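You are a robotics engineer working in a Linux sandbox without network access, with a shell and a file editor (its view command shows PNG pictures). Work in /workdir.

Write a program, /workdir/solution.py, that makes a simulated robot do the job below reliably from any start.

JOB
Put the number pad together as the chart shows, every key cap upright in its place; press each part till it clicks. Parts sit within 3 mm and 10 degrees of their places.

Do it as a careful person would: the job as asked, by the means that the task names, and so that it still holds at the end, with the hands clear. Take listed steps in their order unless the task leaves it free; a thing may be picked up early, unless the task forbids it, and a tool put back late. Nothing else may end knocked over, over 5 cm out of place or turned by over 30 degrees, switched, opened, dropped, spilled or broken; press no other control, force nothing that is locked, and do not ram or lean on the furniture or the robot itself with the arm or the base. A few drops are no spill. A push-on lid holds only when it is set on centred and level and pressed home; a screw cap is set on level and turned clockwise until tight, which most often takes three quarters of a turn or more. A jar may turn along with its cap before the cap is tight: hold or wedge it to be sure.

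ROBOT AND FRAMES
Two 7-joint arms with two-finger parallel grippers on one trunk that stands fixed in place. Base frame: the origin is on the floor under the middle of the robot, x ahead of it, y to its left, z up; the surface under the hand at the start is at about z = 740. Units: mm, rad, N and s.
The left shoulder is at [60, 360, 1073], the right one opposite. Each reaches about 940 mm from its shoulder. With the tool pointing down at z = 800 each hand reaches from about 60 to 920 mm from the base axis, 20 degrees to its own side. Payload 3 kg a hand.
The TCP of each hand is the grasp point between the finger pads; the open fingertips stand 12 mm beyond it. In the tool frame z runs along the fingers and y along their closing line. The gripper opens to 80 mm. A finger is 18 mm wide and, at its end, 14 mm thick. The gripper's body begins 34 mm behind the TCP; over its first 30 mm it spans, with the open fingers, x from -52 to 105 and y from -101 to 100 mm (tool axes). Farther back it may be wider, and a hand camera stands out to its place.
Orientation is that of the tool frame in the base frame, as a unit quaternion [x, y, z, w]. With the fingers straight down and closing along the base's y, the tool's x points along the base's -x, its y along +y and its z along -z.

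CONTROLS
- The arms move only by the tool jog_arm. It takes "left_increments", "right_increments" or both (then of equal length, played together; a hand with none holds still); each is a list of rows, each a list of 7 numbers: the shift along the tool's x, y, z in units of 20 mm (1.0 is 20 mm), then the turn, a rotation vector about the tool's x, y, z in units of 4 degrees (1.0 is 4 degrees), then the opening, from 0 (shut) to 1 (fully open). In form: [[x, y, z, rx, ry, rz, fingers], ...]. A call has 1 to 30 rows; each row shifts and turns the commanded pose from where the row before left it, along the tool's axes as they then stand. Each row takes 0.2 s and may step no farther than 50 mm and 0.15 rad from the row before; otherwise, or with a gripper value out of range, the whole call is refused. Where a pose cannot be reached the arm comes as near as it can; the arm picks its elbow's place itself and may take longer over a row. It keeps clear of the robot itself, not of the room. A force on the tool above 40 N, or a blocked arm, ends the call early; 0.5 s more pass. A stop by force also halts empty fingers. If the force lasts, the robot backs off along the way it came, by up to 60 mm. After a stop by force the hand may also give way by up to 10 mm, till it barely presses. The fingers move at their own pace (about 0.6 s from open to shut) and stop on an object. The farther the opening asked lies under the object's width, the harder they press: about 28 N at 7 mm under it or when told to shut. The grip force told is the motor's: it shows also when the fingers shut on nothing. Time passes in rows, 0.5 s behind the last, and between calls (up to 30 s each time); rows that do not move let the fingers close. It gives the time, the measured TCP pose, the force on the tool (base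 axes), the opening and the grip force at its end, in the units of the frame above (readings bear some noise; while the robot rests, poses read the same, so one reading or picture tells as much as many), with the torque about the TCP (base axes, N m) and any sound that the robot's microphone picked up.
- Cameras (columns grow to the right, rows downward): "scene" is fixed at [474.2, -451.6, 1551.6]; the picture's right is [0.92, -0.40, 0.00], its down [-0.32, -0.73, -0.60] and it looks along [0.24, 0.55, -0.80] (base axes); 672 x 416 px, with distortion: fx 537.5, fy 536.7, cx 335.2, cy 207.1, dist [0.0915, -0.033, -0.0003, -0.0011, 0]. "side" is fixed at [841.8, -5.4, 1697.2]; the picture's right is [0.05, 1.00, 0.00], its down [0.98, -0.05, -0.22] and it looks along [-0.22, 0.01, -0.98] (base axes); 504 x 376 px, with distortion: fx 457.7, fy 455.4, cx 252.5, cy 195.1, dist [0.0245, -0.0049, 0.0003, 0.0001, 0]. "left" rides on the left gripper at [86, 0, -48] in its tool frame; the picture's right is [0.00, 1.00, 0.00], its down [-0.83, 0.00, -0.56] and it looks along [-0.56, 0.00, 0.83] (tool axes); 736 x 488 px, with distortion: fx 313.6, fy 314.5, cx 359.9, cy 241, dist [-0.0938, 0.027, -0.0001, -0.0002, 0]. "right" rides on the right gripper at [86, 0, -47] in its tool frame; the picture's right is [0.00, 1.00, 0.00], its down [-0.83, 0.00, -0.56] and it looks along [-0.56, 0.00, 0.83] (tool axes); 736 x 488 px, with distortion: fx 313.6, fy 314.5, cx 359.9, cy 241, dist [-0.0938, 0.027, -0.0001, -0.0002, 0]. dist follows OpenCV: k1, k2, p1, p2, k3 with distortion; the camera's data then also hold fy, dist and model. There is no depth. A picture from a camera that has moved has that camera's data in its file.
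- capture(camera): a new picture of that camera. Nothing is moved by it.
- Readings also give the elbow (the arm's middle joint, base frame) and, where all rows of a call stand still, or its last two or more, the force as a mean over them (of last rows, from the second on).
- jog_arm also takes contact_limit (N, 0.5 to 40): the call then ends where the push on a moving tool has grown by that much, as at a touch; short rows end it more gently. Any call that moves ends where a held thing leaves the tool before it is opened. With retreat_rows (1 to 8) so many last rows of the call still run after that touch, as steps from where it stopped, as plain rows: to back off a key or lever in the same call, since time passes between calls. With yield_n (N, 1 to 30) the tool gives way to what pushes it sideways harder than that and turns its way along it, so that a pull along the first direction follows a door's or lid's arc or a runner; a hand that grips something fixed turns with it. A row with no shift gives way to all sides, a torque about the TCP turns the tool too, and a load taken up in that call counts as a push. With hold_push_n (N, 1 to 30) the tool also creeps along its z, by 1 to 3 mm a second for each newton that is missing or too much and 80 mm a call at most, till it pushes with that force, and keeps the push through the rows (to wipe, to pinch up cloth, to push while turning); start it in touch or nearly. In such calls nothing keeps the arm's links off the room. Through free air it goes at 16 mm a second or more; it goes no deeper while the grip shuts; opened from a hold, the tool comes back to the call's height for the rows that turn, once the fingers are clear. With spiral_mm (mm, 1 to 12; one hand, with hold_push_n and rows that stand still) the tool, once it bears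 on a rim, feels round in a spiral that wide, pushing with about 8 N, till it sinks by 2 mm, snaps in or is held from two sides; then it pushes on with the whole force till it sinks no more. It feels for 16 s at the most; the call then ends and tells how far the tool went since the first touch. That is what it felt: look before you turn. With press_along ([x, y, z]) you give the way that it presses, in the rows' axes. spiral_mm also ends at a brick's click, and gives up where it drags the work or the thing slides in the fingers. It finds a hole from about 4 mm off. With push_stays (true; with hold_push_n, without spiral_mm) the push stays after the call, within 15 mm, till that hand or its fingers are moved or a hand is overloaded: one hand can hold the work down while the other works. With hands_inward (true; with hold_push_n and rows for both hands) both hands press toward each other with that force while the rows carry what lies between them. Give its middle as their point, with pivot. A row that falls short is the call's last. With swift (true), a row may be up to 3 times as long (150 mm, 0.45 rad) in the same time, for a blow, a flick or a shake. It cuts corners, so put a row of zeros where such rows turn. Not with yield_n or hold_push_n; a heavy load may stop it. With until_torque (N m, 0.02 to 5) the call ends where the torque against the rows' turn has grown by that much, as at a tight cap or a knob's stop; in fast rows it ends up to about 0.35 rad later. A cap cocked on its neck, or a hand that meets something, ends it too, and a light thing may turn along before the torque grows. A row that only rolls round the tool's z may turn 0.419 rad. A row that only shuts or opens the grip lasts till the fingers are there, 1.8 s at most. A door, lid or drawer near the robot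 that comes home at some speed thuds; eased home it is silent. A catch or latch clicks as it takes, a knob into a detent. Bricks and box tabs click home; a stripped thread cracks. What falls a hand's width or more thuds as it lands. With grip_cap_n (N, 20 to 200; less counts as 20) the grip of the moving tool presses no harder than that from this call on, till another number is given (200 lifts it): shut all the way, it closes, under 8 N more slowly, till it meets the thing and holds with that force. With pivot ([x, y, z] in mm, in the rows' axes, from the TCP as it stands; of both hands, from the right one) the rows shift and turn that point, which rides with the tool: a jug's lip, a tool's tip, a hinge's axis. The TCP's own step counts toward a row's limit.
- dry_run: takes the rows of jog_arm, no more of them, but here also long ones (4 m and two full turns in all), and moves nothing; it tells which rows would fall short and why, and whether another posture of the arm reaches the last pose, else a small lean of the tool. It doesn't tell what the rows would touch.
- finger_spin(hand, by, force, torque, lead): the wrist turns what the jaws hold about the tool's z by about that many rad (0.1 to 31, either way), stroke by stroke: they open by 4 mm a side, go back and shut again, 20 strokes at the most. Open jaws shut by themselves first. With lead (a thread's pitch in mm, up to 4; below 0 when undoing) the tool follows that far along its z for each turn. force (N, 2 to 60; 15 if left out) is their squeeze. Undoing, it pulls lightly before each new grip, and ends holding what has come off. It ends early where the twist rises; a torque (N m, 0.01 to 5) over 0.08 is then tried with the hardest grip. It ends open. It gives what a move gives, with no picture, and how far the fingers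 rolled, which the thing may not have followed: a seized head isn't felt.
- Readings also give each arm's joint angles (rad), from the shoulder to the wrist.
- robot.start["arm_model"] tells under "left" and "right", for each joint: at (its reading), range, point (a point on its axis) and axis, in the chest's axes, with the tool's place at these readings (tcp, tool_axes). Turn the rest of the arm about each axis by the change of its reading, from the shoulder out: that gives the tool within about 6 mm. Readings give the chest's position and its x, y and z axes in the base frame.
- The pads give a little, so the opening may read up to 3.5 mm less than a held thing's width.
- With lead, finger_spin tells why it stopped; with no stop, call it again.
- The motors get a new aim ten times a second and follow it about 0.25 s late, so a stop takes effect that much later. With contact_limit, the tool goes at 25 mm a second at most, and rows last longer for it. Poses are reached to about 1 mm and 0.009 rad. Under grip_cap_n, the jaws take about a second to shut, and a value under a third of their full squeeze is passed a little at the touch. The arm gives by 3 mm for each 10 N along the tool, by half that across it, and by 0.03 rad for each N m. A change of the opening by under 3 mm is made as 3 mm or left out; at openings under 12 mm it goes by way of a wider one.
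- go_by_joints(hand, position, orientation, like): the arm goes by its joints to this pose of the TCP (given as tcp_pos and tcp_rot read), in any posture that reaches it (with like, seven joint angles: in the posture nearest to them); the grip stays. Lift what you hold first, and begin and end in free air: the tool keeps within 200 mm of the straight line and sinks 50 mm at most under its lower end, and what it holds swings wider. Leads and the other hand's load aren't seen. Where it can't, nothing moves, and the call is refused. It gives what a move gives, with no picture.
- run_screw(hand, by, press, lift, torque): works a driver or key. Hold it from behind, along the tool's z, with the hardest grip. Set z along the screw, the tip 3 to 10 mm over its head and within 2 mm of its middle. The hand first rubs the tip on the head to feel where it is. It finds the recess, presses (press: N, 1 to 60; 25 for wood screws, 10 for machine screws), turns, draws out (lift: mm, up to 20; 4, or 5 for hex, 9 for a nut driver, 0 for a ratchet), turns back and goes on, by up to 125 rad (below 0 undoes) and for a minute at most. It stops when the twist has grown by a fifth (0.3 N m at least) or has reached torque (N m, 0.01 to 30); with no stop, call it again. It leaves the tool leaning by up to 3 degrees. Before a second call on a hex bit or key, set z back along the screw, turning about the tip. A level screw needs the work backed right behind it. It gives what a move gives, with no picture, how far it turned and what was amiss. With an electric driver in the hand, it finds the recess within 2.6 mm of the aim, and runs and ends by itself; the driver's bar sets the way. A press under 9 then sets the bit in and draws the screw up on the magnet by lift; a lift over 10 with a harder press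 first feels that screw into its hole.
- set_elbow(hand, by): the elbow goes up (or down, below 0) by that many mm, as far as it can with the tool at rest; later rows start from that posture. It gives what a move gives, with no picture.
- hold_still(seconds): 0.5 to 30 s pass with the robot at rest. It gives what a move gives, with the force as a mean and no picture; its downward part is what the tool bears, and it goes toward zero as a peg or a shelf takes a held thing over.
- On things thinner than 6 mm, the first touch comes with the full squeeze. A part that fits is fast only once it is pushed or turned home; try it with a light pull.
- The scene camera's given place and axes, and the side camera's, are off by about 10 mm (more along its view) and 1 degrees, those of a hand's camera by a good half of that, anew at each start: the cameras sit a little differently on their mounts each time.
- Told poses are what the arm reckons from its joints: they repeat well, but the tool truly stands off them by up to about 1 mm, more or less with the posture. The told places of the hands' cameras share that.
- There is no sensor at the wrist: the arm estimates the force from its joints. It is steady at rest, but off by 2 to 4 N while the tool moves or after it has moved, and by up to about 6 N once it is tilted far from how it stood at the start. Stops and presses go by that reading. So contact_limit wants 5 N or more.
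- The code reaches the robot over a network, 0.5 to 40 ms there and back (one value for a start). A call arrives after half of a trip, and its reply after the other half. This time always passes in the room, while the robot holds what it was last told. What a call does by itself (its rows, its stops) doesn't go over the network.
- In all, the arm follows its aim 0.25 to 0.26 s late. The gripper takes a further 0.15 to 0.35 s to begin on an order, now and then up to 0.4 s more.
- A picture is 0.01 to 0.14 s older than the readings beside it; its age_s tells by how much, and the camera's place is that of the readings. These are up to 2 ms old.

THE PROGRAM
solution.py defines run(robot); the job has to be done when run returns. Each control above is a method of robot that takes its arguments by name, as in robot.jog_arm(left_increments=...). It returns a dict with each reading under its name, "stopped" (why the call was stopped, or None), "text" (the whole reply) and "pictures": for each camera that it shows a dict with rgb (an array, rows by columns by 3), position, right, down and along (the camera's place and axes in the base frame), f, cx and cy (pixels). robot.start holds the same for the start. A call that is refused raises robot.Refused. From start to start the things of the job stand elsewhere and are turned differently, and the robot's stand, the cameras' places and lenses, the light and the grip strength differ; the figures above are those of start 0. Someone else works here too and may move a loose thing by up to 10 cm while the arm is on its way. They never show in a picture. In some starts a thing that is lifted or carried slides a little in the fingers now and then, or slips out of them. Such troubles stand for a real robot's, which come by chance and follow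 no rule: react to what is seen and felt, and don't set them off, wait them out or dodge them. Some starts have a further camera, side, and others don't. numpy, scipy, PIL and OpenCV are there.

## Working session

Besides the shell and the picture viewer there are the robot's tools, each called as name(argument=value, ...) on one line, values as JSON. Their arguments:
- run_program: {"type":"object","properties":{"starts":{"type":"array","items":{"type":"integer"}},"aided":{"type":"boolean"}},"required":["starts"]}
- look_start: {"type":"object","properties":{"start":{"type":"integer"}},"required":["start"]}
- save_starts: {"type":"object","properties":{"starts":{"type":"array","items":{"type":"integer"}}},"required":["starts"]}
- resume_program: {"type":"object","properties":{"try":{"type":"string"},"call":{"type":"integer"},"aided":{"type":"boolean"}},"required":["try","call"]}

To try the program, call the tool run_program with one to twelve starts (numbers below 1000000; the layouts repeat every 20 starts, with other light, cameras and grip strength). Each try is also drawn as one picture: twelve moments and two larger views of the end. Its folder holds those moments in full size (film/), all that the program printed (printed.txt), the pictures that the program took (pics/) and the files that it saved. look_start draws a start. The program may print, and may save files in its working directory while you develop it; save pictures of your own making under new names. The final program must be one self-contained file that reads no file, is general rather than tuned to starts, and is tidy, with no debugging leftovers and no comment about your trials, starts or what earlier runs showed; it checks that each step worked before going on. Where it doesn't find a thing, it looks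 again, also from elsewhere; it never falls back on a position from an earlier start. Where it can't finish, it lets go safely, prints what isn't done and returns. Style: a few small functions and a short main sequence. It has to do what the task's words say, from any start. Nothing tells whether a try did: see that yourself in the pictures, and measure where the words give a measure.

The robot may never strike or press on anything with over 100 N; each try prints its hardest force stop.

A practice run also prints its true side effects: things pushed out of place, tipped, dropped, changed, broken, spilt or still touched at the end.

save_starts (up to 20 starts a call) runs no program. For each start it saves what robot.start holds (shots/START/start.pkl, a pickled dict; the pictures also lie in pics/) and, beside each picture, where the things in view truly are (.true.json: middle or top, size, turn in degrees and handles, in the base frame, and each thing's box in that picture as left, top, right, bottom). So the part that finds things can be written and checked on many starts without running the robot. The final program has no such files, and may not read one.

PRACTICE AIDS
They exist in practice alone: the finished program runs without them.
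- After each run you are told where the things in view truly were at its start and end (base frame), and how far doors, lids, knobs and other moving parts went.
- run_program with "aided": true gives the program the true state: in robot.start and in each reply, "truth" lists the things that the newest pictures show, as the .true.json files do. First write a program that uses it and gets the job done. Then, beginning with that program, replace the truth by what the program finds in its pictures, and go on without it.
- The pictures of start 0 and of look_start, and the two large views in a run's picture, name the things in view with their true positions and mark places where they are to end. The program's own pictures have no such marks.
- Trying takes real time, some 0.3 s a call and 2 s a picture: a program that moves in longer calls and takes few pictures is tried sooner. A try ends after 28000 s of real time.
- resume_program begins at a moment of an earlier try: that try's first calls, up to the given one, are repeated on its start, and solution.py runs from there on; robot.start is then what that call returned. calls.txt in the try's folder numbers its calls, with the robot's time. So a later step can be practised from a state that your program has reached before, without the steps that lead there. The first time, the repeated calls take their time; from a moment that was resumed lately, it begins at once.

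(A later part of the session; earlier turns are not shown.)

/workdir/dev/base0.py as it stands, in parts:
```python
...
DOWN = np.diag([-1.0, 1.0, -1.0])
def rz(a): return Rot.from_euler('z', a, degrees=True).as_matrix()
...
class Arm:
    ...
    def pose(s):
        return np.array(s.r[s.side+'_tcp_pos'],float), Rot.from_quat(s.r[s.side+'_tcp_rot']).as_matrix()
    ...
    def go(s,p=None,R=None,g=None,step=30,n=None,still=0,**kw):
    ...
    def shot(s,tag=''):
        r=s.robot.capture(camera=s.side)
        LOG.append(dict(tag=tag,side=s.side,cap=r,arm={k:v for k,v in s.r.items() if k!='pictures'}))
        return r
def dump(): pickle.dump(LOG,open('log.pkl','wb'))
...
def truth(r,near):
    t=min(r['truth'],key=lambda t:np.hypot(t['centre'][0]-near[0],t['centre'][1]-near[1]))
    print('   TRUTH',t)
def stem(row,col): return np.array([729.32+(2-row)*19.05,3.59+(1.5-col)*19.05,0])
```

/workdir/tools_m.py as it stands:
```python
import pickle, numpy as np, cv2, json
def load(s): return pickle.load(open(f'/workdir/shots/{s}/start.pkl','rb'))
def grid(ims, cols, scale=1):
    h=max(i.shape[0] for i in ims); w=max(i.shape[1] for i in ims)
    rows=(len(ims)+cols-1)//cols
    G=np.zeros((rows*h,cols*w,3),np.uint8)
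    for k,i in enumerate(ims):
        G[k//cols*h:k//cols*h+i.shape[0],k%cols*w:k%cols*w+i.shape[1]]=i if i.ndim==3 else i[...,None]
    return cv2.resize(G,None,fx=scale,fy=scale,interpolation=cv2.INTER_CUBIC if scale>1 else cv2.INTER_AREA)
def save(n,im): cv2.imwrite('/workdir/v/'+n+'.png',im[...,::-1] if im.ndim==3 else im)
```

```bash
cd /workdir; cut -c1-230 runs/007_start0/printed.txt | head -82; python3 -c "
from tools_m import *
L=pickle.load(open('runs/007_start0/log.pkl','rb'))
ims=[e['cap']['pictures'][e['side']]['rgb'] for e in L]
save('b',grid([(255*(i[200:420,250:490]/255.)**0.6).astype(np.uint8) for i in ims],6,1.35))
"
```

```text
--- 9
left go [727.7 112.5 800. ] g 24.0 err [0.6 0.  0.8] [-0.12  0.23  0.03] F [-1.4, 0.8, 0.4] gap 24.0 0.1 t 3.0  []
left go [727.7 112.5 763. ] g 24.0 err [-0.4  0.1  0.5] [-0.12  0.23  0.03] F [1.3, -1.0, 0.6] gap 24.0 0.1 t 4.1  []
left go [727.7 112.5 763. ] g 0 err [-0.4  0.1  0.6] [-0.12  0.11  0.03] F [1.2, -1.0, 0.5] gap 16.6 16.1 t 6.2  []
left go [727.7 112.5 805. ] g 0 err [-0.3  0.   0.5] [-0.12  0.23  0.03] F [0.4, -0.6, -0.4] gap 16.6 16.8 t 7.5  []
left go [748.4  32.2 805. ] g 0 err [-0.37  0.23  0.2 ] [ 0.    0.   -0.11] F [0.6, 0.4, -0.5] gap 16.6 16.7 t 8.8  []
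left go [748.4  32.2 793. ] g 0 err [-0.17  0.03  1.1 ] [ 0.   -0.11  0.  ] F [0.8, 0.3, 0.4] gap 16.6 16.7 t 9.7  []
   TRUTH {'name': 'key cap', 'centre': [749.0, 33.0, 786.0], 'size': [18.0, 18.0, 10.0], 'yaw': -90.0, 'tilt': 0, 'foot_top_z': [780.0, 791.0]}
left go [748.4  32.2 792. ] g 0 err [-0.07  0.23  0.7 ] [ 0.   -0.11  0.  ] F [-0.3, 0.9, 0.4] gap 16.6 17.1 t 10.6  []
left go [748.4  32.2 791. ] g 0 err [-0.07  0.33  0.9 ] [ 0.   -0.11  0.  ] F [-0.4, 0.9, -0.2] gap 16.6 16.9 t 11.6  []
left go [748.4  32.2 790. ] g 0 err [-0.07  0.23  0.8 ] [ 0.   -0.11  0.  ] F [-0.5, 0.5, 1.5] gap 16.6 17.2 t 12.5  []
left go [748.4  32.2 789. ] g 0 err [0.03 0.23 0.9 ] [ 0.   -0.11  0.  ] F [-1.6, 0.7, 0.8] gap 16.6 16.9 t 13.4  []
left go [748.4  32.2 788. ] g 0 err [-0.27  0.23  0.8 ] [ 0.   -0.11  0.  ] F [-1.2, 0.0, 1.6] gap 16.6 16.5 t 14.3  []
left go [748.4  32.2 787. ] g 0 err [0.13 0.23 1.  ] [ 0.   -0.11  0.  ] F [-0.9, 1.8, 1.4] gap 16.6 16.7 t 15.2  []
left go [748.4  32.2 786. ] g 0 err [-0.17  0.33  0.4 ] [ 0.   -0.11  0.  ] F [0.1, 0.0, 0.9] gap 16.6 16.3 t 16.1  []
left go [748.4  32.2 785. ] g 0 err [-0.17  0.33  0.9 ] [ 0.   -0.11  0.  ] F [-1.3, -0.1, 0.4] gap 16.6 16.7 t 17.1  []
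left go [748.4  32.2 784. ] g 0 err [-0.07  0.43  1.9 ] [-0.11 -0.11  0.  ] F [-2.6, 0.6, 3.2] gap 16.5 17.1 t 18.0  []
left go [748.4  32.2 783. ] g 0 err [0.03 0.43 2.9 ] [-0.11 -0.11  0.  ] F [-2.6, 0.6, 3.3] gap 16.5 17.4 t 18.9  []
left go [748.4  32.2 782. ] g 0 err [0.03 0.43 3.8 ] [-0.23 -0.11 -0.11] F [-3.7, 1.0, 5.2] gap 16.5 16.9 t 19.8  []
   TRUTH {'name': 'key cap', 'centre': [749.0, 33.0, 778.0], 'size': [18.0, 18.0, 10.0], 'yaw': -90.0, 'tilt': 0, 'foot_top_z': [772.0, 783.0]}
left go [748.4  32.2 782. ] g 24.0 err [-0.07  0.43  4.1 ] [ 0.   -0.11  0.  ] F [-0.6, -0.8, 0.1] gap 23.6 0.3 t 22.0  []
   TRUTH {'name': 'key cap', 'centre': [749.0, 33.0, 777.0], 'size': [18.0, 18.0, 10.0], 'yaw': -90.0, 'tilt': 0, 'foot_top_z': [772.0, 782.0]}
left go [748.4  32.2 810. ] g 24.0 err [-0.67  0.03  0.2 ] [0. 0. 0.] F [-1.5, 0.1, 0.0] gap 23.6 0.1 t 22.8  []
   TRUTH {'name': 'key cap', 'centre': [749.0, 33.0, 777.0], 'size': [18.0, 18.0, 10.0], 'yaw': -90.0, 'tilt': 0, 'foot_top_z': [772.0, 782.0]}
left go [748.4  32.2 810. ] g 0 err [-0.67 -0.27  0.2 ] [ 0.   -0.11  0.  ] F [0.2, -0.2, 0.2] gap 0.0 21.8 t 24.7  []
left go [748.4  32.2 797. ] g 0 err [-0.17 -0.57  0.3 ] [ 0.   -0.11  0.  ] F [-2.2, 0.6, 1.1] gap 0.0 21.7 t 25.4  []
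left go [748.4  32.2 796. ] g 0 err [-0.37 -0.47 -0.1 ] [ 0.   -0.11  0.  ] F [-0.8, 0.0, 0.5] gap 0.0 22.1 t 26.4  []
left go [748.4  32.2 795. ] g 0 err [-0.37 -0.37  1.  ] [ 0.   -0.11  0.  ] F [-0.9, -0.1, 0.6] gap 0.0 21.9 t 27.3  []
left go [748.4  32.2 794. ] g 0 err [-0.27 -0.37  0.8 ] [ 0.   -0.11  0.  ] F [-2.0, -0.1, -0.2] gap 0.0 21.9 t 28.2  []
left go [748.4  32.2 793. ] g 0 err [-0.17 -0.47  1.4 ] [ 0.   -0.11  0.  ] F [-1.6, -1.0, 1.3] gap 0.0 22.5 t 29.1  ['heard: snap']
left go [748.4  32.2 792. ] g 0 err [-0.17 -0.47  2.4 ] [ 0.   -0.11  0.  ] F [-2.8, 0.0, 3.8] gap 0.0 22.1 t 30.0  []
left go [748.4  32.2 791. ] g 0 err [-0.07 -0.37  3.4 ] [-0.11 -0.11  0.  ] F [-4.3, -1.0, 5.6] gap 0.0 22.0 t 30.9  []
left go [748.4  32.2 790. ] g 0 err [-0.07 -0.47  4.3 ] [ 0.   -0.11  0.  ] F [-4.7, 0.9, 7.2] gap 0.0 22.2 t 31.9  []
left go [748.4  32.2 789. ] g 0 err [ 0.03 -0.47  5.3 ] [ 0.   -0.11  0.  ] F [-5.7, 1.3, 8.9] gap 0.0 22.0 t 32.8  []
left go [748.4  32.2 788. ] g 0 err [ 0.13 -0.47  6.3 ] [-0.11 -0.11  0.  ] F [-7.0, 0.4, 10.6] gap 0.0 21.9 t 33.7  []
left go [748.4  32.2 787. ] g 0 err [ 0.13 -0.57  7.3 ] [ 0.   -0.11  0.  ] F [-7.4, 2.2, 12.2] gap 0.0 21.8 t 34.6  []
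left go [748.4  32.2 786. ] g 0 err [ 0.13 -0.57  8.3 ] [-0.11 -0.34  0.  ] F [-5.4, 1.4, 13.3] gap 0.0 21.7 t 35.5  []
left go [748.4  32.2 785. ] g 0 err [ 0.23 -0.57  9.  ] [-0.11 -0.34  0.  ] F [-6.1, 1.6, 14.9] gap 0.0 22.0 t 36.5  []
left go [748.4  32.2 784. ] g 0 err [ 0.23 -0.57 10.  ] [-0.11 -0.34  0.  ] F [-7.1, 2.2, 16.6] gap 0.0 22.0 t 37.4  []
left go [748.4  32.2 783. ] g 0 err [ 0.33 -0.67 11.  ] [-0.11 -0.34  0.  ] F [-8.0, 2.6, 18.2] gap 0.0 22.0 t 38.3  []
left go [748.4  32.2 782. ] g 0 err [ 0.43 -0.67 12.  ] [-0.23 -0.34  0.  ] F [-9.4, 1.6, 19.8] gap 0.0 22.1 t 39.2  []
left go [748.4  32.2 781. ] g 0 err [ 0.53 -0.77 13.  ] [-0.11 -0.34  0.  ] F [-9.8, 3.4, 21.5] gap 0.0 21.8 t 40.1  []
left go [748.4  32.2 780. ] g 0 err [ 0.63 -0.77 14.  ] [-0.11 -0.34  0.  ] F [-9.7, 3.4, 21.6] gap 0.0 22.1 t 41.1  []
left go [748.4  32.2 779. ] g 0 err [ 0.63 -0.77 14.9 ] [-0.23 -0.34  0.  ] F [-11.5, 2.7, 23.3] gap 0.0 21.8 t 42.0  []
left go [748.4  32.2 778. ] g 0 err [ 0.73 -0.87 15.9 ] [-0.23 -0.34  0.  ] F [-12.4, 3.0, 25.0] gap 0.0 22.0 t 42.9  []
left go [748.4  32.2 777. ] g 0 err [ 0.73 -0.87 16.9 ] [-0.23 -0.34  0.  ] F [-13.3, 3.5, 26.6] gap 0.0 22.7 t 43.8  []
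left go [748.4  32.2 776. ] g 0 err [ 0.63 -1.17 17.9 ] [-0.23 -0.34  0.  ] F [-14.2, 4.0, 28.3] gap 0.0 21.9 t 44.7  []
left go [748.4  32.2 810. ] g 0 err [-0.17  0.53 -0.1 ] [ 0.   -0.11  0.  ] F [-0.8, -0.4, -1.7] gap 0.0 21.8 t 45.8  []
left go [748.4  32.2 810. ] g 80 err [-0.07  0.43  0.2 ] [ 0.   -0.11  0.  ] F [-0.8, -0.5, -0.7] gap 79.8 0.1 t 47.1  []
   TRUTH {'name': 'key cap', 'centre': [750.0, 33.0, 777.0], 'size': [18.0, 18.0, 10.0], 'yaw': -90.0, 'tilt': 0, 'foot_top_z': [772.0, 782.0]}
--- 7.5
left go [729.7 168.5 800. ] g 24.0 err [-0.5  0.   0.2] [ 0.13  0.09 -0.01] F [-0.4, 0.2, -0.8] gap 23.8 0.1 t 48.9  []
left go [729.7 168.5 764.5] g 24.0 err [0.5 0.4 0.6] [ 0.11 -0.02 -0.01] F [-0.6, 0.3, 0.3] gap 23.8 0.2 t 50.0  []
left go [729.7 168.5 764.5] g 0 err [0.7 0.  3.4] [-0.07 -0.34 -0.01] F [-1.7, -0.6, 4.2] gap 15.0 16.5 t 52.3  []
left go [729.7 168.5 805. ] g 0 err [-0.3  0.4 -1.3] [ 0.13  0.09 -0.01] F [-2.0, 1.3, -1.2] gap 1.1 0.0 t 53.2 stopped in row 3 (left hand): the held thing left the tool; the commanded pose is now the measured one []
left go [729.3  13.1 805. ] g 0 err [-0.02 -0.92  0.5 ] [ 0.11 -0.11  0.  ] F [0.7, 0.4, -0.6] gap 0.0 22.1 t 55.1  []
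left go [729.3  13.1 793. ] g 0 err [-0.32 -0.02 -0.2 ] [ 0.   -0.11  0.  ] F [0.2, 0.3, 0.8] gap 0.0 22.1 t 56.0  []
   TRUTH {'name': 'key cap', 'centre': [750.0, 33.0, 777.0], 'size': [18.0, 18.0, 10.0], 'yaw': -90.0, 'tilt': 0, 'foot_top_z': [772.0, 782.0]}
left go [729.3  13.1 792. ] g 0 err [-0.22  0.19  0.  ] [ 0.   -0.11  0.  ] F [0.5, 0.8, 0.5] gap 0.0 21.6 t 56.9  []
left go [729.3  13.1 791. ] g 0 err [-0.52  0.08  0.  ] [ 0.   -0.11  0.  ] F [-0.1, 1.2, 1.2] gap 0.0 21.8 t 57.9  []
left go [729.3  13.1 790. ] g 0 err [-0.32  0.08 -0.2 ] [ 0.   -0.11  0.  ] F [-0.9, 1.6, 1.2] gap 0.0 21.8 t 58.8  []
left go [729.3  13.1 789. ] g 0 err [-0.52  0.08  0.  ] [ 0.   -0.11  0.  ] F [0.9, -0.6, 0.7] gap 0.0 22.5 t 59.7  []
left go [729.3  13.1 788. ] g 0 err [-0.22 -0.02  0.  ] [ 0.   -0.11  0.  ] F [0.9, 0.5, 0.0] gap 0.0 22.1 t 60.6  []
left go [729.3  13.1 787. ] g 0 err [-0.42 -0.02 -0.1 ] [ 0.   -0.11  0.  ] F [-0.5, 0.6, -0.6] gap 0.0 21.6 t 61.5  []
left go [729.3  13.1 786. ] g 0 err [-0.32 -0.12  0.1 ] [ 0.   -0.11  0.  ] F [0.5, 0.8, 1.8] gap 0.0 21.6 t 62.4  []
left go [729.3  13.1 785. ] g 0 err [-0.32 -0.12  1.1 ] [ 0.   -0.11  0.  ] F [-0.1, 1.1, 3.5] gap 0.0 21.7 t 63.4  []
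left go [729.3  13.1 784. ] g 0 err [-0.32 -0.12  2.1 ] [ 0.   -0.23  0.  ] F [-0.8, 1.6, 5.3] gap 0.0 22.3 t 64.3  []
   TRUTH {'name': 'key cap', 'centre': [750.0, 33.0, 777.0], 'size': [18.0, 18.0, 10.0], 'yaw': -90.0, 'tilt': 0, 'foot_top_z': [772.0, 782.0]}
left go [729.3  13.1 784. ] g 24.0 err [-0.52 -0.12  2.1 ] [ 0.   -0.11  0.  ] F [0.5, 0.9, 1.9] gap 24.0 0.2 t 66.0  []
   TRUTH {'name': 'key cap', 'centre': [750.0, 32.0, 777.0], 'size': [18.0, 18.0, 10.0], 'yaw': -90.0, 'tilt': 0, 'foot_top_z': [772.0, 782.0]}
left go [729.3  13.1 810. ] g 24.0 err [-0.52  0.08 -0.6 ] [ 0.   -0.11  0.  ] F [0.0, -1.4, 0.1] gap 24.0 0.0 t 66.8  []
   TRUTH {'name': 'key cap', 'centre': [750.0, 32.0, 777.0], 'size': [18.0, 18.0, 10.0], 'yaw': -90.0, 'tilt': 0, 'foot_top_z': [772.0, 782.0]}
left go [729.3  13.1 810. ] g 0 err [-0.32 -0.02  0.5 ] [ 0.   -0.11  0.  ] F [0.3, 0.2, 1.0] gap 0.0 10.6 t 68.7  []
left go [729.3  13.1 797. ] g 0 err [-0.02 -0.52  0.4 ] [ 0.   -0.11  0.  ] F [-0.2, -0.3, 0.4] gap 0.0 10.1 t 69.5  []
left go [729.3  13.1 796. ] g 0 err [-0.12 -0.52  0.7 ] [ 0.   -0.11  0.  ] F [0.1, 0.4, 0.6] gap 0.0 10.2 t 70.4  []
left go [729.3  13.1 795. ] g 0 err [-0.22 -0.71  0.3 ] [ 0.   -0.11  0.  ] F [1.1, 0.9, 0.5] gap 0.0 9.3 t 71.3  []
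left go [729.3  13.1 794. ] g 0 err [-0.02 -0.62  0.1 ] [ 0.   -0.11  0.  ] F [0.5, 0.8, 0.5] gap 0.0 10.3 t 72.2  []
left go [729.3  13.1 793. ] g 0 err [ 0.08 -0.42  0.5 ] [ 0.   -0.11  0.  ] F [0.5, -1.1, 1.3] gap 0.0 9.8 t 73.1  []
left go [729.3  13.1 792. ] g 0 err [-0.12 -0.71  0.4 ] [ 0.   -0.11  0.  ] F [0.4, -1.6, 0.2] gap 0.0 9.8 t 74.1  []
left go [729.3  13.1 791. ] g 0 err [-0.22 -0.42  0.2 ] [ 0.   -0.11  0.  ] F [-0.5, -1.6, 1.6] gap 0.0 9.8 t 75.0  []
left go [729.3  13.1 790. ] g 0 err [-0.12 -0.62  0.3 ] [ 0.   -0.11  0.  ] F [0.2, -1.2, 1.9] gap 0.0 9.8 t 75.9  []
left go [729.3  13.1 789. ] g 0 err [-0.22 -0.71  0.4 ] [ 0.   -0.11  0.  ] F [-0.1, 0.0, -0.8] gap 0.0 10.0 t 76.8  []
```

View /workdir/v/b.png

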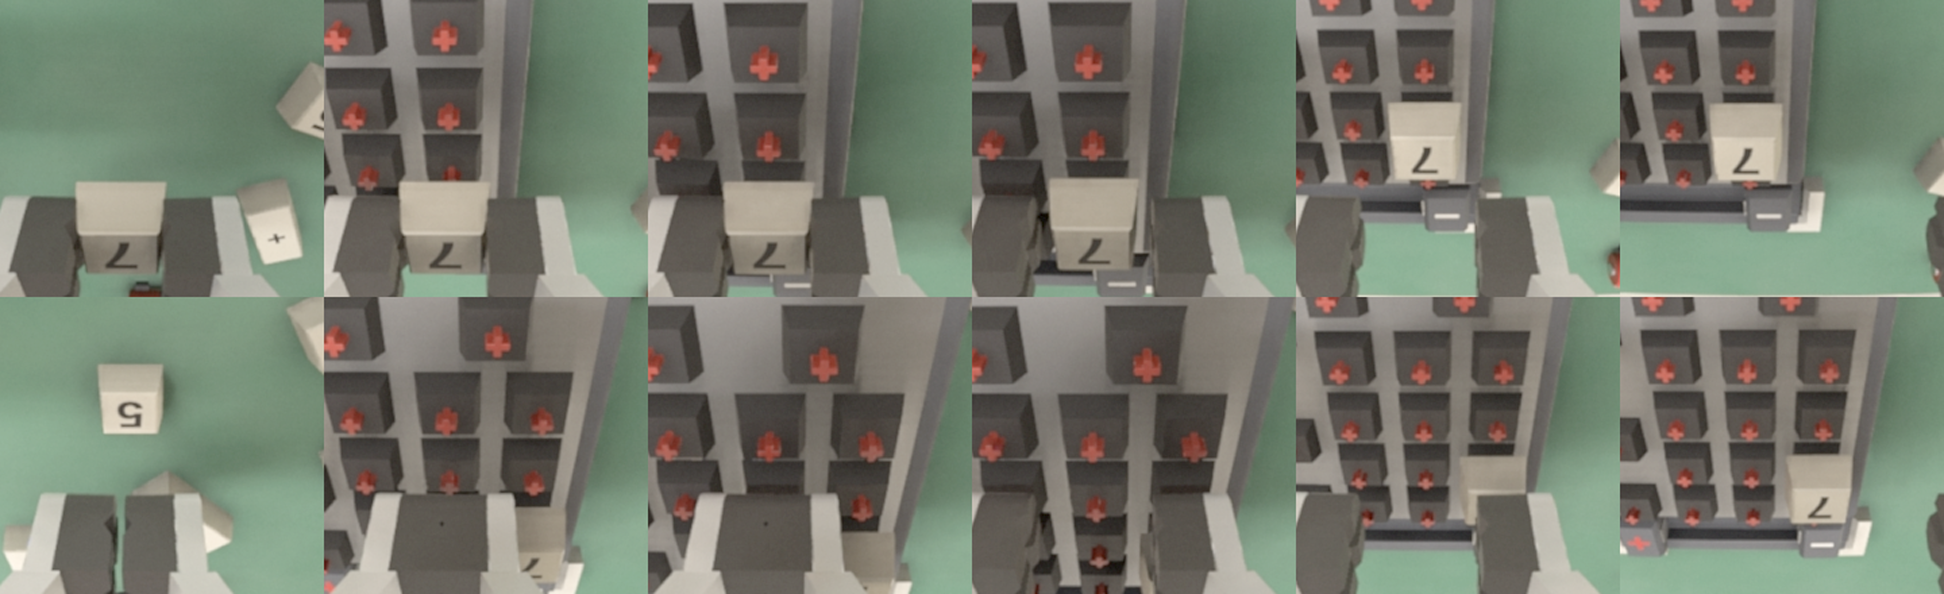

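```bash
cd /workdir; cat dev/base0.py > solution.py; cat >> solution.py <<'E'
def find(r,x,y):
    t=min(r['truth'],key=lambda t:np.hypot(t['centre'][0]-x,t['centre'][1]-y)); return t['centre'][0],t['centre'][1],t['yaw']
def run(robot):
    L=Arm(robot,'left')
    for (x,y),depth,s,off,yo in [((728,113),9.5,stem(1,0),(0,0),0),((730,169),9,stem(2,1),(1.5,0),0),((673,110),8.5,stem(1,2),(0,1.5),0),((672,168),9,stem(0,0),(-2.5,0),0),((729,227),9,stem(2,0),(0,0),5),((674,222),8.5,stem(0,2),(0,-2.5),0)]:
        print('---',depth,off,yo)
        L.go([x,y,810],DOWN,g=0.3,grip_cap_n=20)
        x,y,yaw=find(L.shot('hover'),x,y)
        c=np.array([x-0.3,y-0.5,0])
        L.go(c+[0,0,800],rz(yaw+90)@DOWN)
        L.go(c+[0,0,772-depth],still=1)
        L.go(g=0,n=1,still=5)
        L.go(c+[0,0,810],still=2)
        s=s+[*off,0]
        L.go(s+[0,0,810],rz(yo)@DOWN)
        L.go(s+[0,0,794.3],still=1); truth(L.shot('over'),s)
        L.go(g=0.3,n=1,still=1); truth(L.shot('open'),s)
        L.go(s+[0,0,810]); 
        L.go(g=0,still=2)
        L.go(s+[0,0,797]);
        for i in range(4):
            r=L.go(L.p+[0,0,-2],still=1)
        L.go(s+[0,0,810],g=0); L.go(g=1); truth(L.shot('up'),s)
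    dump()
E
```

```text
(no output)
```

run_program(starts=[0], aided=true)

```text
start 0: the program ran to its end; ended at 127 s after 126 calls; force stops 0; side effects: none; picture: runs/008_start0/film.png
truly, at the start (base frame, mm): penlight cell middle [849.0, 135.0, 757.0], turned -90.0 degrees; cell cover middle [849.0, -135.0, 755.0], turned -86.0 degrees; key cap middle [672.0, 168.0, 755.0], turned -92.0 degrees; key cap middle [789.0, -157.0, 755.0], turned -68.0 degrees; key cap middle [674.0, 222.0, 755.0], turned -68.0 degrees; key cap middle [787.0, 226.0, 755.0], turned -85.0 degrees; key cap middle [728.0, 113.0, 755.0], turned -89.0 degrees; key cap middle [734.0, -100.0, 755.0], turned 6.0 degrees; key cap middle [673.0, 110.0, 755.0], turned -101.0 degrees; key cap middle [729.0, 227.0, 755.0], turned -82.0 degrees; key cap middle [730.0, 169.0, 755.0], turned -112.0 degrees; key cap middle [729.0, -216.0, 755.0], turned -10.0 degrees; key cap middle [673.0, -216.0, 755.0], turned -75.0 degrees; key cap middle [790.0, -215.0, 755.0], turned -108.0 degrees; key cap middle [731.0, -157.0, 755.0], turned -74.0 degrees; wide key cap middle [790.0, 111.0, 755.0], turned -109.0 degrees
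truly, at the end (base frame, mm): penlight cell middle [849.0, 135.0, 757.0], turned -90.0 degrees; cell cover middle [849.0, -135.0, 755.0], turned -86.0 degrees; key cap middle [797.0, 15.0, 764.0], turned -177.0 degrees; key cap middle [789.0, -157.0, 755.0], turned -68.0 degrees; key cap middle [771.0, -12.0, 776.0], turned -90.0 degrees; key cap middle [787.0, 226.0, 755.0], turned -85.0 degrees; key cap middle [749.0, 33.0, 777.0], turned -83.0 degrees; key cap middle [734.0, -100.0, 755.0], turned 6.0 degrees; key cap middle [749.0, -5.0, 777.0], turned -87.0 degrees; key cap middle [730.0, 33.0, 777.0], turned -89.0 degrees; key cap middle [730.0, 14.0, 777.0], turned -88.0 degrees; key cap middle [729.0, -216.0, 755.0], turned -10.0 degrees; key cap middle [673.0, -216.0, 755.0], turned -75.0 degrees; key cap middle [791.0, -215.0, 755.0], turned -108.0 degrees; key cap middle [731.0, -157.0, 755.0], turned -74.0 degrees; wide key cap middle [790.0, 111.0, 755.0], turned -109.0 degrees
oot_top_z': [772.0, 782.0]}
--- 8.5 (0, -2.5) 0
left go [674. 222. 810.] g 24.0 err [-0.3 -0.1  0.1] [-0.34 -0.11 -0.11] F [0.5, 1.2, 1.2] gap 25.6 0.1 t 106.3  []
left go [673.7 221.5 800. ] g 24.0 err [0.4 0.3 0.2] [-0.07 -0.25  0.01] F [-0.6, -0.3, 0.6] gap 24.5 0.0 t 107.7  []
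left go [673.7 221.5 763.5] g 24.0 err [-0.1  0.3  0.3] [ 0.16 -0.2  -0.21] F [0.2, -0.8, -0.7] gap 24.5 0.0 t 108.8  []
left go [673.7 221.5 763.5] g 0 err [ 0.  -0.1  0.9] [ 0.16 -0.2  -0.21] F [0.9, -0.6, 1.0] gap 16.4 16.2 t 111.1  []
left go [673.7 221.5 810. ] g 0 err [ 0.2 -0.2 -0.4] [ 0.16 -0.2  -0.21] F [-0.8, 1.9, 0.0] gap 16.4 16.0 t 112.4  []
left go [767.4  -8.4 810. ] g 0 err [ 0.38 -0.46 -0.4 ] [0.23 0.   0.23] F [-0.1, -0.3, -1.0] gap 16.4 16.3 t 115.0  []
left go [767.4  -8.4 794.3] g 0 err [ 0.18 -0.46  0.2 ] [0.34 0.   0.23] F [-0.1, -0.9, -1.3] gap 16.4 16.3 t 115.9  []
   TRUTH {'name': 'key cap', 'centre': [767.0, -8.0, 785.0], 'size': [18.0, 18.0, 10.0], 'yaw': -90.0, 'tilt': 0, 'foot_top_z': [780.0, 791.0]}
left go [767.4  -8.4 794.3] g 24.0 err [ 0.18 -0.46  0.  ] [0.23 0.   0.23] F [-0.5, -0.5, -1.7] gap 24.4 0.0 t 117.1  []
   TRUTH {'name': 'key cap', 'centre': [770.0, -12.0, 776.0], 'size': [18.0, 18.0, 10.0], 'yaw': -91.0, 'tilt': 38, 'foot_top_z': [766.0, 786.0]}
left go [767.4  -8.4 810. ] g 24.0 err [-0.02 -0.26 -0.4 ] [0.34 0.11 0.23] F [0.3, 0.5, -1.0] gap 24.4 0.0 t 117.8  []
left go [767.4  -8.4 810. ] g 0 err [ 0.08 -0.37  0.  ] [0.23 0.   0.23] F [0.4, -0.5, -0.9] gap 0.2 0.0 t 119.8  []
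left go [767.4  -8.4 797. ] g 0 err [ 0.58 -0.56 -0.2 ] [0.23 0.11 0.23] F [-1.2, 1.5, 2.2] gap 0.2 0.1 t 120.5  []
left go [767.4  -8.4 795. ] g 0 err [ 0.68 -0.66  1.4 ] [0.23 0.   0.23] F [-0.6, 1.3, 3.1] gap 0.2 0.1 t 121.4  []
left go [767.4  -8.4 793. ] g 0 err [ 1.08 -0.66  3.3 ] [ 0.23 -0.11  0.34] F [0.3, 0.8, 4.7] gap 0.2 0.1 t 122.3  []
left go [767.4  -8.4 791. ] g 0 err [ 1.28 -0.56  5.3 ] [ 0.11 -0.23  0.23] F [-0.7, 1.2, 7.3] gap 0.1 0.0 t 123.2  []
left go [767.4  -8.4 789. ] g 0 err [ 1.78 -0.66  7.2 ] [ 0.11 -0.23  0.23] F [-1.5, 2.0, 10.5] gap 0.0 0.1 t 124.2  []
left go [767.4  -8.4 810. ] g 0 err [-0.22  0.04 -0.5 ] [0.23 0.11 0.34] F [-0.2, -0.3, -0.7] gap 0.2 0.1 t 125.0  []
left go [767.4  -8.4 810. ] g 80 err [-0.02 -0.16 -0.1 ] [0.23 0.   0.23] F [0.7, -0.1, -0.9] gap 79.8 0.1 t 126.5  []
   TRUTH {'name': 'key cap', 'centre': [771.0, -12.0, 776.0], 'size': [18.0, 18.0, 10.0], 'yaw': -90.0, 'tilt': 41, 'foot_top_z': [766.0, 786.0]}
```

```bash
cd /workdir; grep -n -E "TRUTH|---|heard|stopped|gap 1[0-9]|79[0-9]\. *\] g 0|789" runs/008_start0/printed.txt | cut -c1-190 | sed 's/left go//; s/.name.: .key cap., //; s/.size.: .18.0, 18.0, 10.0., //' | head -90; python3 -c "
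from tools_m import *
L=pickle.load(open('runs/008_start0/log.pkl','rb'))
ims=[e['cap']['pictures'][e['side']]['rgb'] for e in L if e['tag']!='hover']
ims=ims[0::3]+ims[1::3]+ims[2::3]
save('b',grid([(255*(i[180:400,250:490]/255.)**0.6).astype(np.uint8) for i in ims],6,1.35))
"
```

```text
1:--- 9.5 (0, 0) 0
5: [727.7 112.5 762.5] g 0 err [0.4 0.3 0.5] [-0.12  0.23  0.15] F [-1.4, 0.7, 2.1] gap 16.8 16.7 t 6.9  []
6: [727.7 112.5 810. ] g 0 err [ 0.7 -0.2  0. ] [-0.12  0.23  0.15] F [0.1, 0.7, -1.2] gap 16.8 16.6 t 8.3  []
7: [748.4  32.2 810. ] g 0 err [0.33 0.53 0.6 ] [-0.23 -0.11  0.11] F [0.3, 2.2, -0.8] gap 16.8 16.6 t 9.4  []
8: [748.4  32.2 794.3] g 0 err [ 0.53 -0.17  0.1 ] [-0.23 -0.11  0.11] F [0.5, -0.4, 0.2] gap 16.8 16.6 t 10.3  []
9:   TRUTH {'centre': [749.0, 32.0, 787.0], 'yaw': -90.0, 'tilt': 1, 'foot_top_z': [781.0, 792.0]}
11:   TRUTH {'centre': [749.0, 33.0, 777.0], 'yaw': -91.0, 'tilt': 0, 'foot_top_z': [772.0, 782.0]}
14: [748.4  32.2 797. ] g 0 err [ 0.83 -0.07  0.6 ] [-0.23 -0.11  0.11] F [-0.7, 1.4, 0.0] gap 0.0 21.8 t 14.8  []
15: [748.4  32.2 795. ] g 0 err [0.63 0.03 0.  ] [-0.23 -0.11  0.11] F [-0.6, 0.4, 1.5] gap 0.0 21.8 t 15.7  []
16: [748.4  32.2 793. ] g 0 err [0.73 0.03 1.3 ] [-0.23 -0.11  0.11] F [0.2, 1.2, 3.1] gap 0.0 22.0 t 16.6  []
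17: [748.4  32.2 791. ] g 0 err [0.83 0.03 3.2 ] [-0.23 -0.11  0.23] F [-1.5, 1.9, 6.2] gap 0.0 22.1 t 17.6  []
18: [748.4  32.2 789. ] g 0 err [0.73 0.03 5.1 ] [-0.34 -0.34  0.11] F [-0.6, 1.6, 9.0] gap 0.0 21.7 t 18.5  []
21:   TRUTH {'centre': [749.0, 34.0, 777.0], 'yaw': -91.0, 'tilt': 0, 'foot_top_z': [772.0, 782.0]}
22:--- 9 (1.5, 0) 0
26: [729.7 168.5 763. ] g 0 err [0.3 0.6 1. ] [-0.25 -0.07 -0.01] F [0.0, -0.7, 2.2] gap 16.5 16.4 t 27.1  []
27: [729.7 168.5 810. ] g 0 err [-0.3  0.4  0.1] [-0.25 -0.07 -0.01] F [1.4, -0.6, -1.1] gap 16.5 15.9 t 28.4  []
28: [730.8  13.1 810. ] g 0 err [0.38 0.38 0.4 ] [ 0.   -0.23 -0.11] F [-0.7, 1.3, 0.4] gap 16.5 16.8 t 30.2  []
29: [730.8  13.1 794.3] g 0 err [0.48 0.08 0.  ] [ 0.   -0.11 -0.11] F [-2.4, -0.1, 0.2] gap 16.5 16.7 t 31.1  []
30:   TRUTH {'centre': [732.0, 14.0, 785.0], 'yaw': -90.0, 'tilt': 0, 'foot_top_z': [780.0, 791.0]}
32:   TRUTH {'centre': [730.0, 15.0, 777.0], 'yaw': -90.0, 'tilt': 0, 'foot_top_z': [772.0, 782.0]}
35: [730.8  13.1 797. ] g 0 err [-0.02  0.19  0.1 ] [-0.11 -0.23 -0.11] F [-0.8, 0.1, -0.5] gap 0.0 22.1 t 35.9  []
36: [730.8  13.1 795. ] g 0 err [-0.02  0.08  0.2 ] [ 0.   -0.23 -0.11] F [-0.4, -0.4, 1.0] gap 0.0 22.0 t 36.8  []
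37: [730.8  13.1 793. ] g 0 err [-0.02  0.08  1.4 ] [ 0.   -0.23 -0.11] F [-1.0, 0.3, 4.2] gap 0.0 22.1 t 37.7  []
38: [730.8  13.1 791. ] g 0 err [ 0.08 -0.12  3.2 ] [-0.11 -0.23 -0.11] F [-2.3, 1.2, 7.4] gap 0.0 21.8 t 38.6  []
39: [730.8  13.1 789. ] g 0 err [ 0.08 -0.42  5.1 ] [-0.11 -0.23 -0.11] F [-4.0, 2.0, 10.8] gap 0.0 22.8 t 39.5  []
42:   TRUTH {'centre': [730.0, 14.0, 777.0], 'yaw': -90.0, 'tilt': 0, 'foot_top_z': [772.0, 782.0]}
43:--- 8.5 (0, 1.5) 0
47: [672.7 109.5 763.5] g 0 err [-0.2  0.2  1.5] [-0.14 -0.22  0.22] F [-1.0, 1.2, 2.2] gap 16.3 16.6 t 47.3  []
48: [672.7 109.5 810. ] g 0 err [-0.1 -0.2 -0.1] [-0.12 -0.1   0.22] F [0.0, -0.7, -0.7] gap 16.3 16.5 t 48.6  []
49: [748.4  -4.4 810. ] g 0 err [0.53 0.24 0.  ] [-0.23  0.    0.23] F [0.3, -0.7, 0.3] gap 16.2 16.1 t 50.2  []
50: [748.4  -4.4 794.3] g 0 err [-0.27  0.44 -0.1 ] [-0.23  0.    0.11] F [-0.2, 0.0, -0.7] gap 16.2 16.0 t 51.1  []
51:   TRUTH {'centre': [748.0, -4.0, 784.0], 'yaw': -90.0, 'tilt': 1, 'foot_top_z': [779.0, 790.0]}
53:   TRUTH {'centre': [749.0, -5.0, 777.0], 'yaw': -83.0, 'tilt': 0, 'foot_top_z': [772.0, 782.0]}
56: [748.4  -4.4 797. ] g 0 err [-0.17  0.44  0.5 ] [-0.23  0.    0.11] F [0.7, 0.2, 1.1] gap 0.0 14.3 t 55.6  []
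57: [748.4  -4.4 795. ] g 0 err [-0.27  0.34 -0.2 ] [-0.23  0.    0.11] F [-1.4, 0.5, 0.2] gap 0.0 15.0 t 56.5  []
58: [748.4  -4.4 793. ] g 0 err [-0.17 -0.06  1.2 ] [-0.23  0.    0.11] F [0.0, 0.2, 3.3] gap 0.0 15.1 t 57.5  []
59: [748.4  -4.4 791. ] g 0 err [-0.07 -0.06  3.1 ] [-0.23  0.    0.11] F [-1.9, 1.1, 6.0] gap 0.0 14.3 t 58.4  []
60: [748.4  -4.4 789. ] g 0 err [ 0.03 -0.16  5.  ] [-0.23  0.    0.11] F [-3.6, 2.2, 9.4] gap 0.0 14.9 t 59.3  []
63:   TRUTH {'centre': [749.0, -5.0, 777.0], 'yaw': -83.0, 'tilt': 0, 'foot_top_z': [772.0, 782.0]}
64:--- 9 (-2.5, 0) 0
68: [671.7 167.5 763. ] g 0 err [-0.3  0.2  0.2] [ 0.    0.   -0.06] F [0.6, 0.5, 1.2] gap 16.7 16.2 t 67.5  []
69: [671.7 167.5 810. ] g 0 err [-0.1  0.2  0. ] [ 0.    0.   -0.06] F [0.0, 0.7, -0.8] gap 16.7 15.8 t 68.8  []
70: [764.9  32.2 810. ] g 0 err [ 0.08 -0.17  0.3 ] [ 0.11  0.11 -0.11] F [-0.3, 0.7, -0.2] gap 16.7 16.1 t 71.3  []
71: [764.9  32.2 794.3] g 0 err [-0.02  0.13  1.1 ] [ 0.11  0.23 -0.11] F [0.2, 1.2, 2.9] gap 16.7 16.3 t 72.2  []
72:   TRUTH {'centre': [765.0, 33.0, 787.0], 'yaw': -90.0, 'tilt': 1, 'foot_top_z': [782.0, 793.0]}
74:   TRUTH {'centre': [749.0, 34.0, 777.0], 'yaw': -95.0, 'tilt': 0, 'foot_top_z': [772.0, 782.0]}
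77: [764.9  32.2 797. ] g 0 err [-0.02 -0.17 -0.1 ] [ 0.11  0.23 -0.11] F [-0.9, -0.3, -0.4] gap 0.0 22.2 t 77.8  []
78: [764.9  32.2 795. ] g 0 err [-0.12  0.03 -0.4 ] [ 0.11  0.23 -0.11] F [-0.6, 0.5, 1.1] gap 0.0 21.8 t 78.8  []
79: [764.9  32.2 793. ] g 0 err [ 0.08 -0.47  1.1 ] [ 0.11  0.23 -0.11] F [-0.4, 0.3, 2.3] gap 0.0 21.5 t 79.7  []
80: [764.9  32.2 791. ] g 0 err [ 0.78 -0.37  2.1 ] [0.11 0.11 0.  ] F [0.9, 0.4, 3.9] gap 0.0 22.3 t 80.6  []
81: [764.9  32.2 789. ] g 0 err [ 1.38 -0.37  3.4 ] [ 0.   -0.11  0.  ] F [0.9, 0.0, 6.6] gap 0.0 21.9 t 81.5  []
84:   TRUTH {'centre': [749.0, 34.0, 777.0], 'yaw': -94.0, 'tilt': 0, 'foot_top_z': [772.0, 782.0]}
85:--- 9 (0, 0) 5
89: [728.7 226.5 763. ] g 0 err [ 0.3 -0.3  0.7] [ 0.    0.   -0.09] F [-1.7, -0.4, 2.7] gap 16.5 16.3 t 90.0  []
90: [728.7 226.5 810. ] g 0 err [ 0.3 -0.4  0.1] [ 0.    0.   -0.09] F [-0.1, 1.3, -1.7] gap 16.5 16.8 t 91.3  []
91: [729.3  32.2 810. ] g 0 err [ 0.48 -0.57 -0.4 ] [ 0.   -0.11  0.16] F [-0.1, 0.7, 0.0] gap 16.5 16.2 t 93.2  []
92: [729.3  32.2 794.3] g 0 err [-0.12 -0.37  0.1 ] [-0.11 -0.12  0.16] F [-1.2, 0.6, 1.8] gap 16.5 16.8 t 94.1  ['heard: snap']
93:   TRUTH {'centre': [730.0, 32.0, 786.0], 'yaw': -85.0, 'tilt': 0, 'foot_top_z': [780.0, 791.0]}
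95:   TRUTH {'centre': [730.0, 33.0, 777.0], 'yaw': -89.0, 'tilt': 0, 'foot_top_z': [772.0, 782.0]}
98: [729.3  32.2 797. ] g 0 err [ 0.08 -0.57  0.3 ] [-0.11 -0.12  0.04] F [0.9, -1.2, -0.3] gap 0.0 22.0 t 98.7  []
99: [729.3  32.2 795. ] g 0 err [-0.32 -0.47  0.1 ] [-0.11 -0.12  0.04] F [0.8, 0.8, -0.3] gap 0.0 21.6 t 99.6  []
100: [729.3  32.2 793. ] g 0 err [ 0.18 -0.37  1.2 ] [-0.11 -0.12  0.04] F [-1.5, 0.6, 3.4] gap 0.0 22.0 t 100.5  []
101: [729.3  32.2 791. ] g 0 err [ 0.28 -0.37  3.1 ] [-0.11 -0.12  0.04] F [-3.3, 1.5, 6.7] gap 0.0 21.9 t 101.4  []
102: [729.3  32.2 789. ] g 0 err [ 0.38 -0.47  5.  ] [-0.22 -0.24  0.04] F [-5.1, 2.6, 10.2] gap 0.0 22.0 t 102.3  []
105:   TRUTH {'centre': [730.0, 33.0, 777.0], 'yaw': -89.0, 'tilt': 0, 'foot_top_z': [772.0, 782.0]}
106:--- 8.5 (0, -2.5) 0
110: [673.7 221.5 763.5] g 0 err [ 0.  -0.1  0.9] [ 0.16 -0.2  -0.21] F [0.9, -0.6, 1.0] gap 16.4 16.2 t 111.1  []
111: [673.7 221.5 810. ] g 0 err [ 0.2 -0.2 -0.4] [ 0.16 -0.2  -0.21] F [-0.8, 1.9, 0.0] gap 16.4 16.0 t 112.4  []
112: [767.4  -8.4 810. ] g 0 err [ 0.38 -0.46 -0.4 ] [0.23 0.   0.23] F [-0.1, -0.3, -1.0] gap 16.4 16.3 t 115.0  []
113: [767.4  -8.4 794.3] g 0 err [ 0.18 -0.46  0.2 ] [0.34 0.   0.23] F [-0.1, -0.9, -1.3] gap 16.4 16.3 t 115.9  []
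114:   TRUTH {'centre': [767.0, -8.0, 785.0], 'yaw': -90.0, 'tilt': 0, 'foot_top_z': [780.0, 791.0]}
116:   TRUTH {'centre': [770.0, -12.0, 776.0], 'yaw': -91.0, 'tilt': 38, 'foot_top_z': [766.0, 786.0]}
119: [767.4  -8.4 797. ] g 0 err [ 0.58 -0.56 -0.2 ] [0.23 0.11 0.23] F [-1.2, 1.5, 2.2] gap 0.2 0.1 t 120.5  []
120: [767.4  -8.4 795. ] g 0 err [ 0.68 -0.66  1.4 ] [0.23 0.   0.23] F [-0.6, 1.3, 3.1] gap 0.2 0.1 t 121.4  []
121: [767.4  -8.4 793. ] g 0 err [ 1.08 -0.66  3.3 ] [ 0.23 -0.11  0.34] F [0.3, 0.8, 4.7] gap 0.2 0.1 t 122.3  []
122: [767.4  -8.4 791. ] g 0 err [ 1.28 -0.56  5.3 ] [ 0.11 -0.23  0.23] F [-0.7, 1.2, 7.3] gap 0.1 0.0 t 123.2  []
123: [767.4  -8.4 789. ] g 0 err [ 1.78 -0.66  7.2 ] [ 0.11 -0.23  0.23] F [-1.5, 2.0, 10.5] gap 0.0 0.1 t 124.2  []
126:   TRUTH {'centre': [771.0, -12.0, 776.0], 'yaw': -90.0, 'tilt': 41, 'foot_top_z': [766.0, 786.0]}
```

View /workdir/v/b.png

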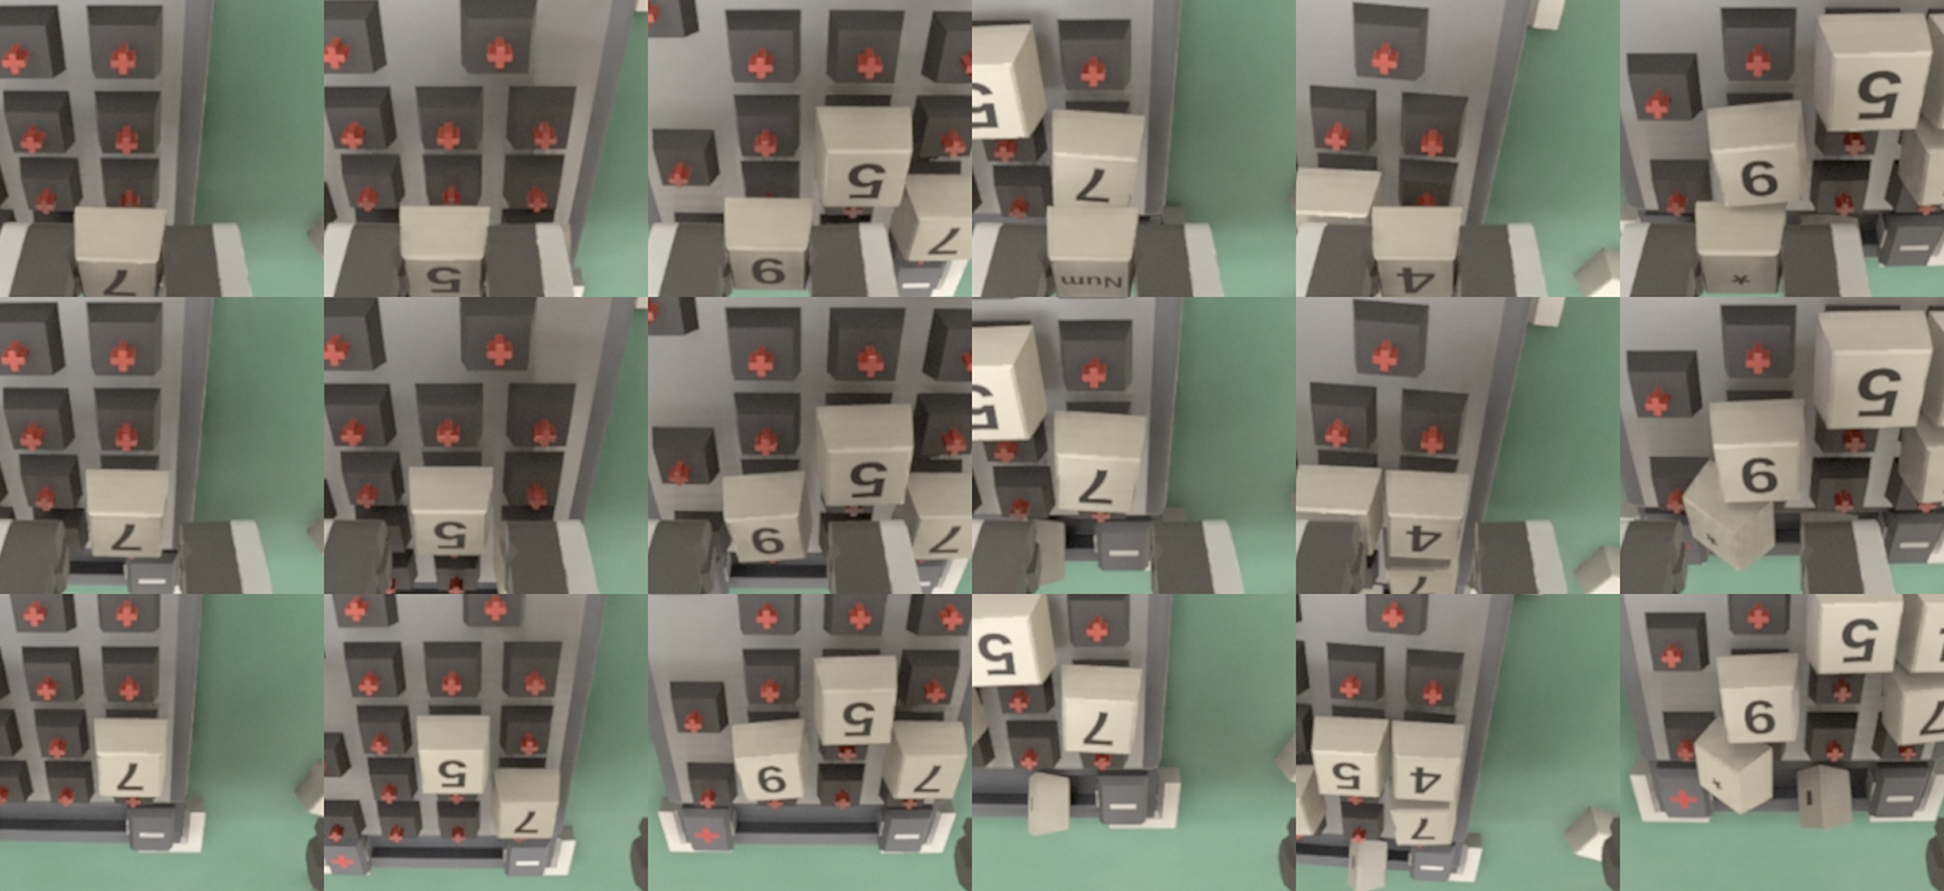

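```bash
cd /workdir; cat dev/base0.py > solution.py; cat >> solution.py <<'E'
def find(r,x,y):
    t=min(r['truth'],key=lambda t:np.hypot(t['centre'][0]-x,t['centre'][1]-y)); return t['centre'][0],t['centre'][1],t['yaw']
def run(robot):
    L=Arm(robot,'left')
    for (x,y),depth,s,off,yo in [((728,113),9.5,stem(1,0),(0,0),0),((730,169),9,stem(2,1),(1.5,0),0),((673,110),8.5,stem(1,2),(0,1.5),0)]:
        print('---',depth,off,yo)
        L.go([x,y,810],DOWN,g=0.3,grip_cap_n=20)
        x,y,yaw=find(L.shot('hover'),x,y)
        c=np.array([x-0.3,y-0.5,0])
        L.go(c+[0,0,800],rz(yaw+90)@DOWN)
        L.go(c+[0,0,772-depth],still=1)
        L.go(g=0,n=1,still=5)
        L.go(c+[0,0,810],still=2)
        s=s+[*off,0]
        L.go(s+[0,0,810],rz(yo)@DOWN)
        L.go(s+[0,0,795],still=1); truth(L.shot('over'),s)
        L.go(g=0.3,n=1,still=1); 
        L.go(s+[0,0,810]); truth(L.shot('open'),s)
        L.go(g=0,still=2)
        L.go(s+[0,0,796]);
        for f in (6,9,12,15,18,21,24,27,30):
            r=L.go(n=1,still=9,hold_push_n=f); print('   ',f,[ (k,v) for k,v in r.items() if 'hear' in k])
            L.p,_=L.pose()
        L.go(s+[0,0,810],g=0); L.go(g=.3); truth(L.shot('up'),s)
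        break
    dump()
E
```

```text
(no output)
```

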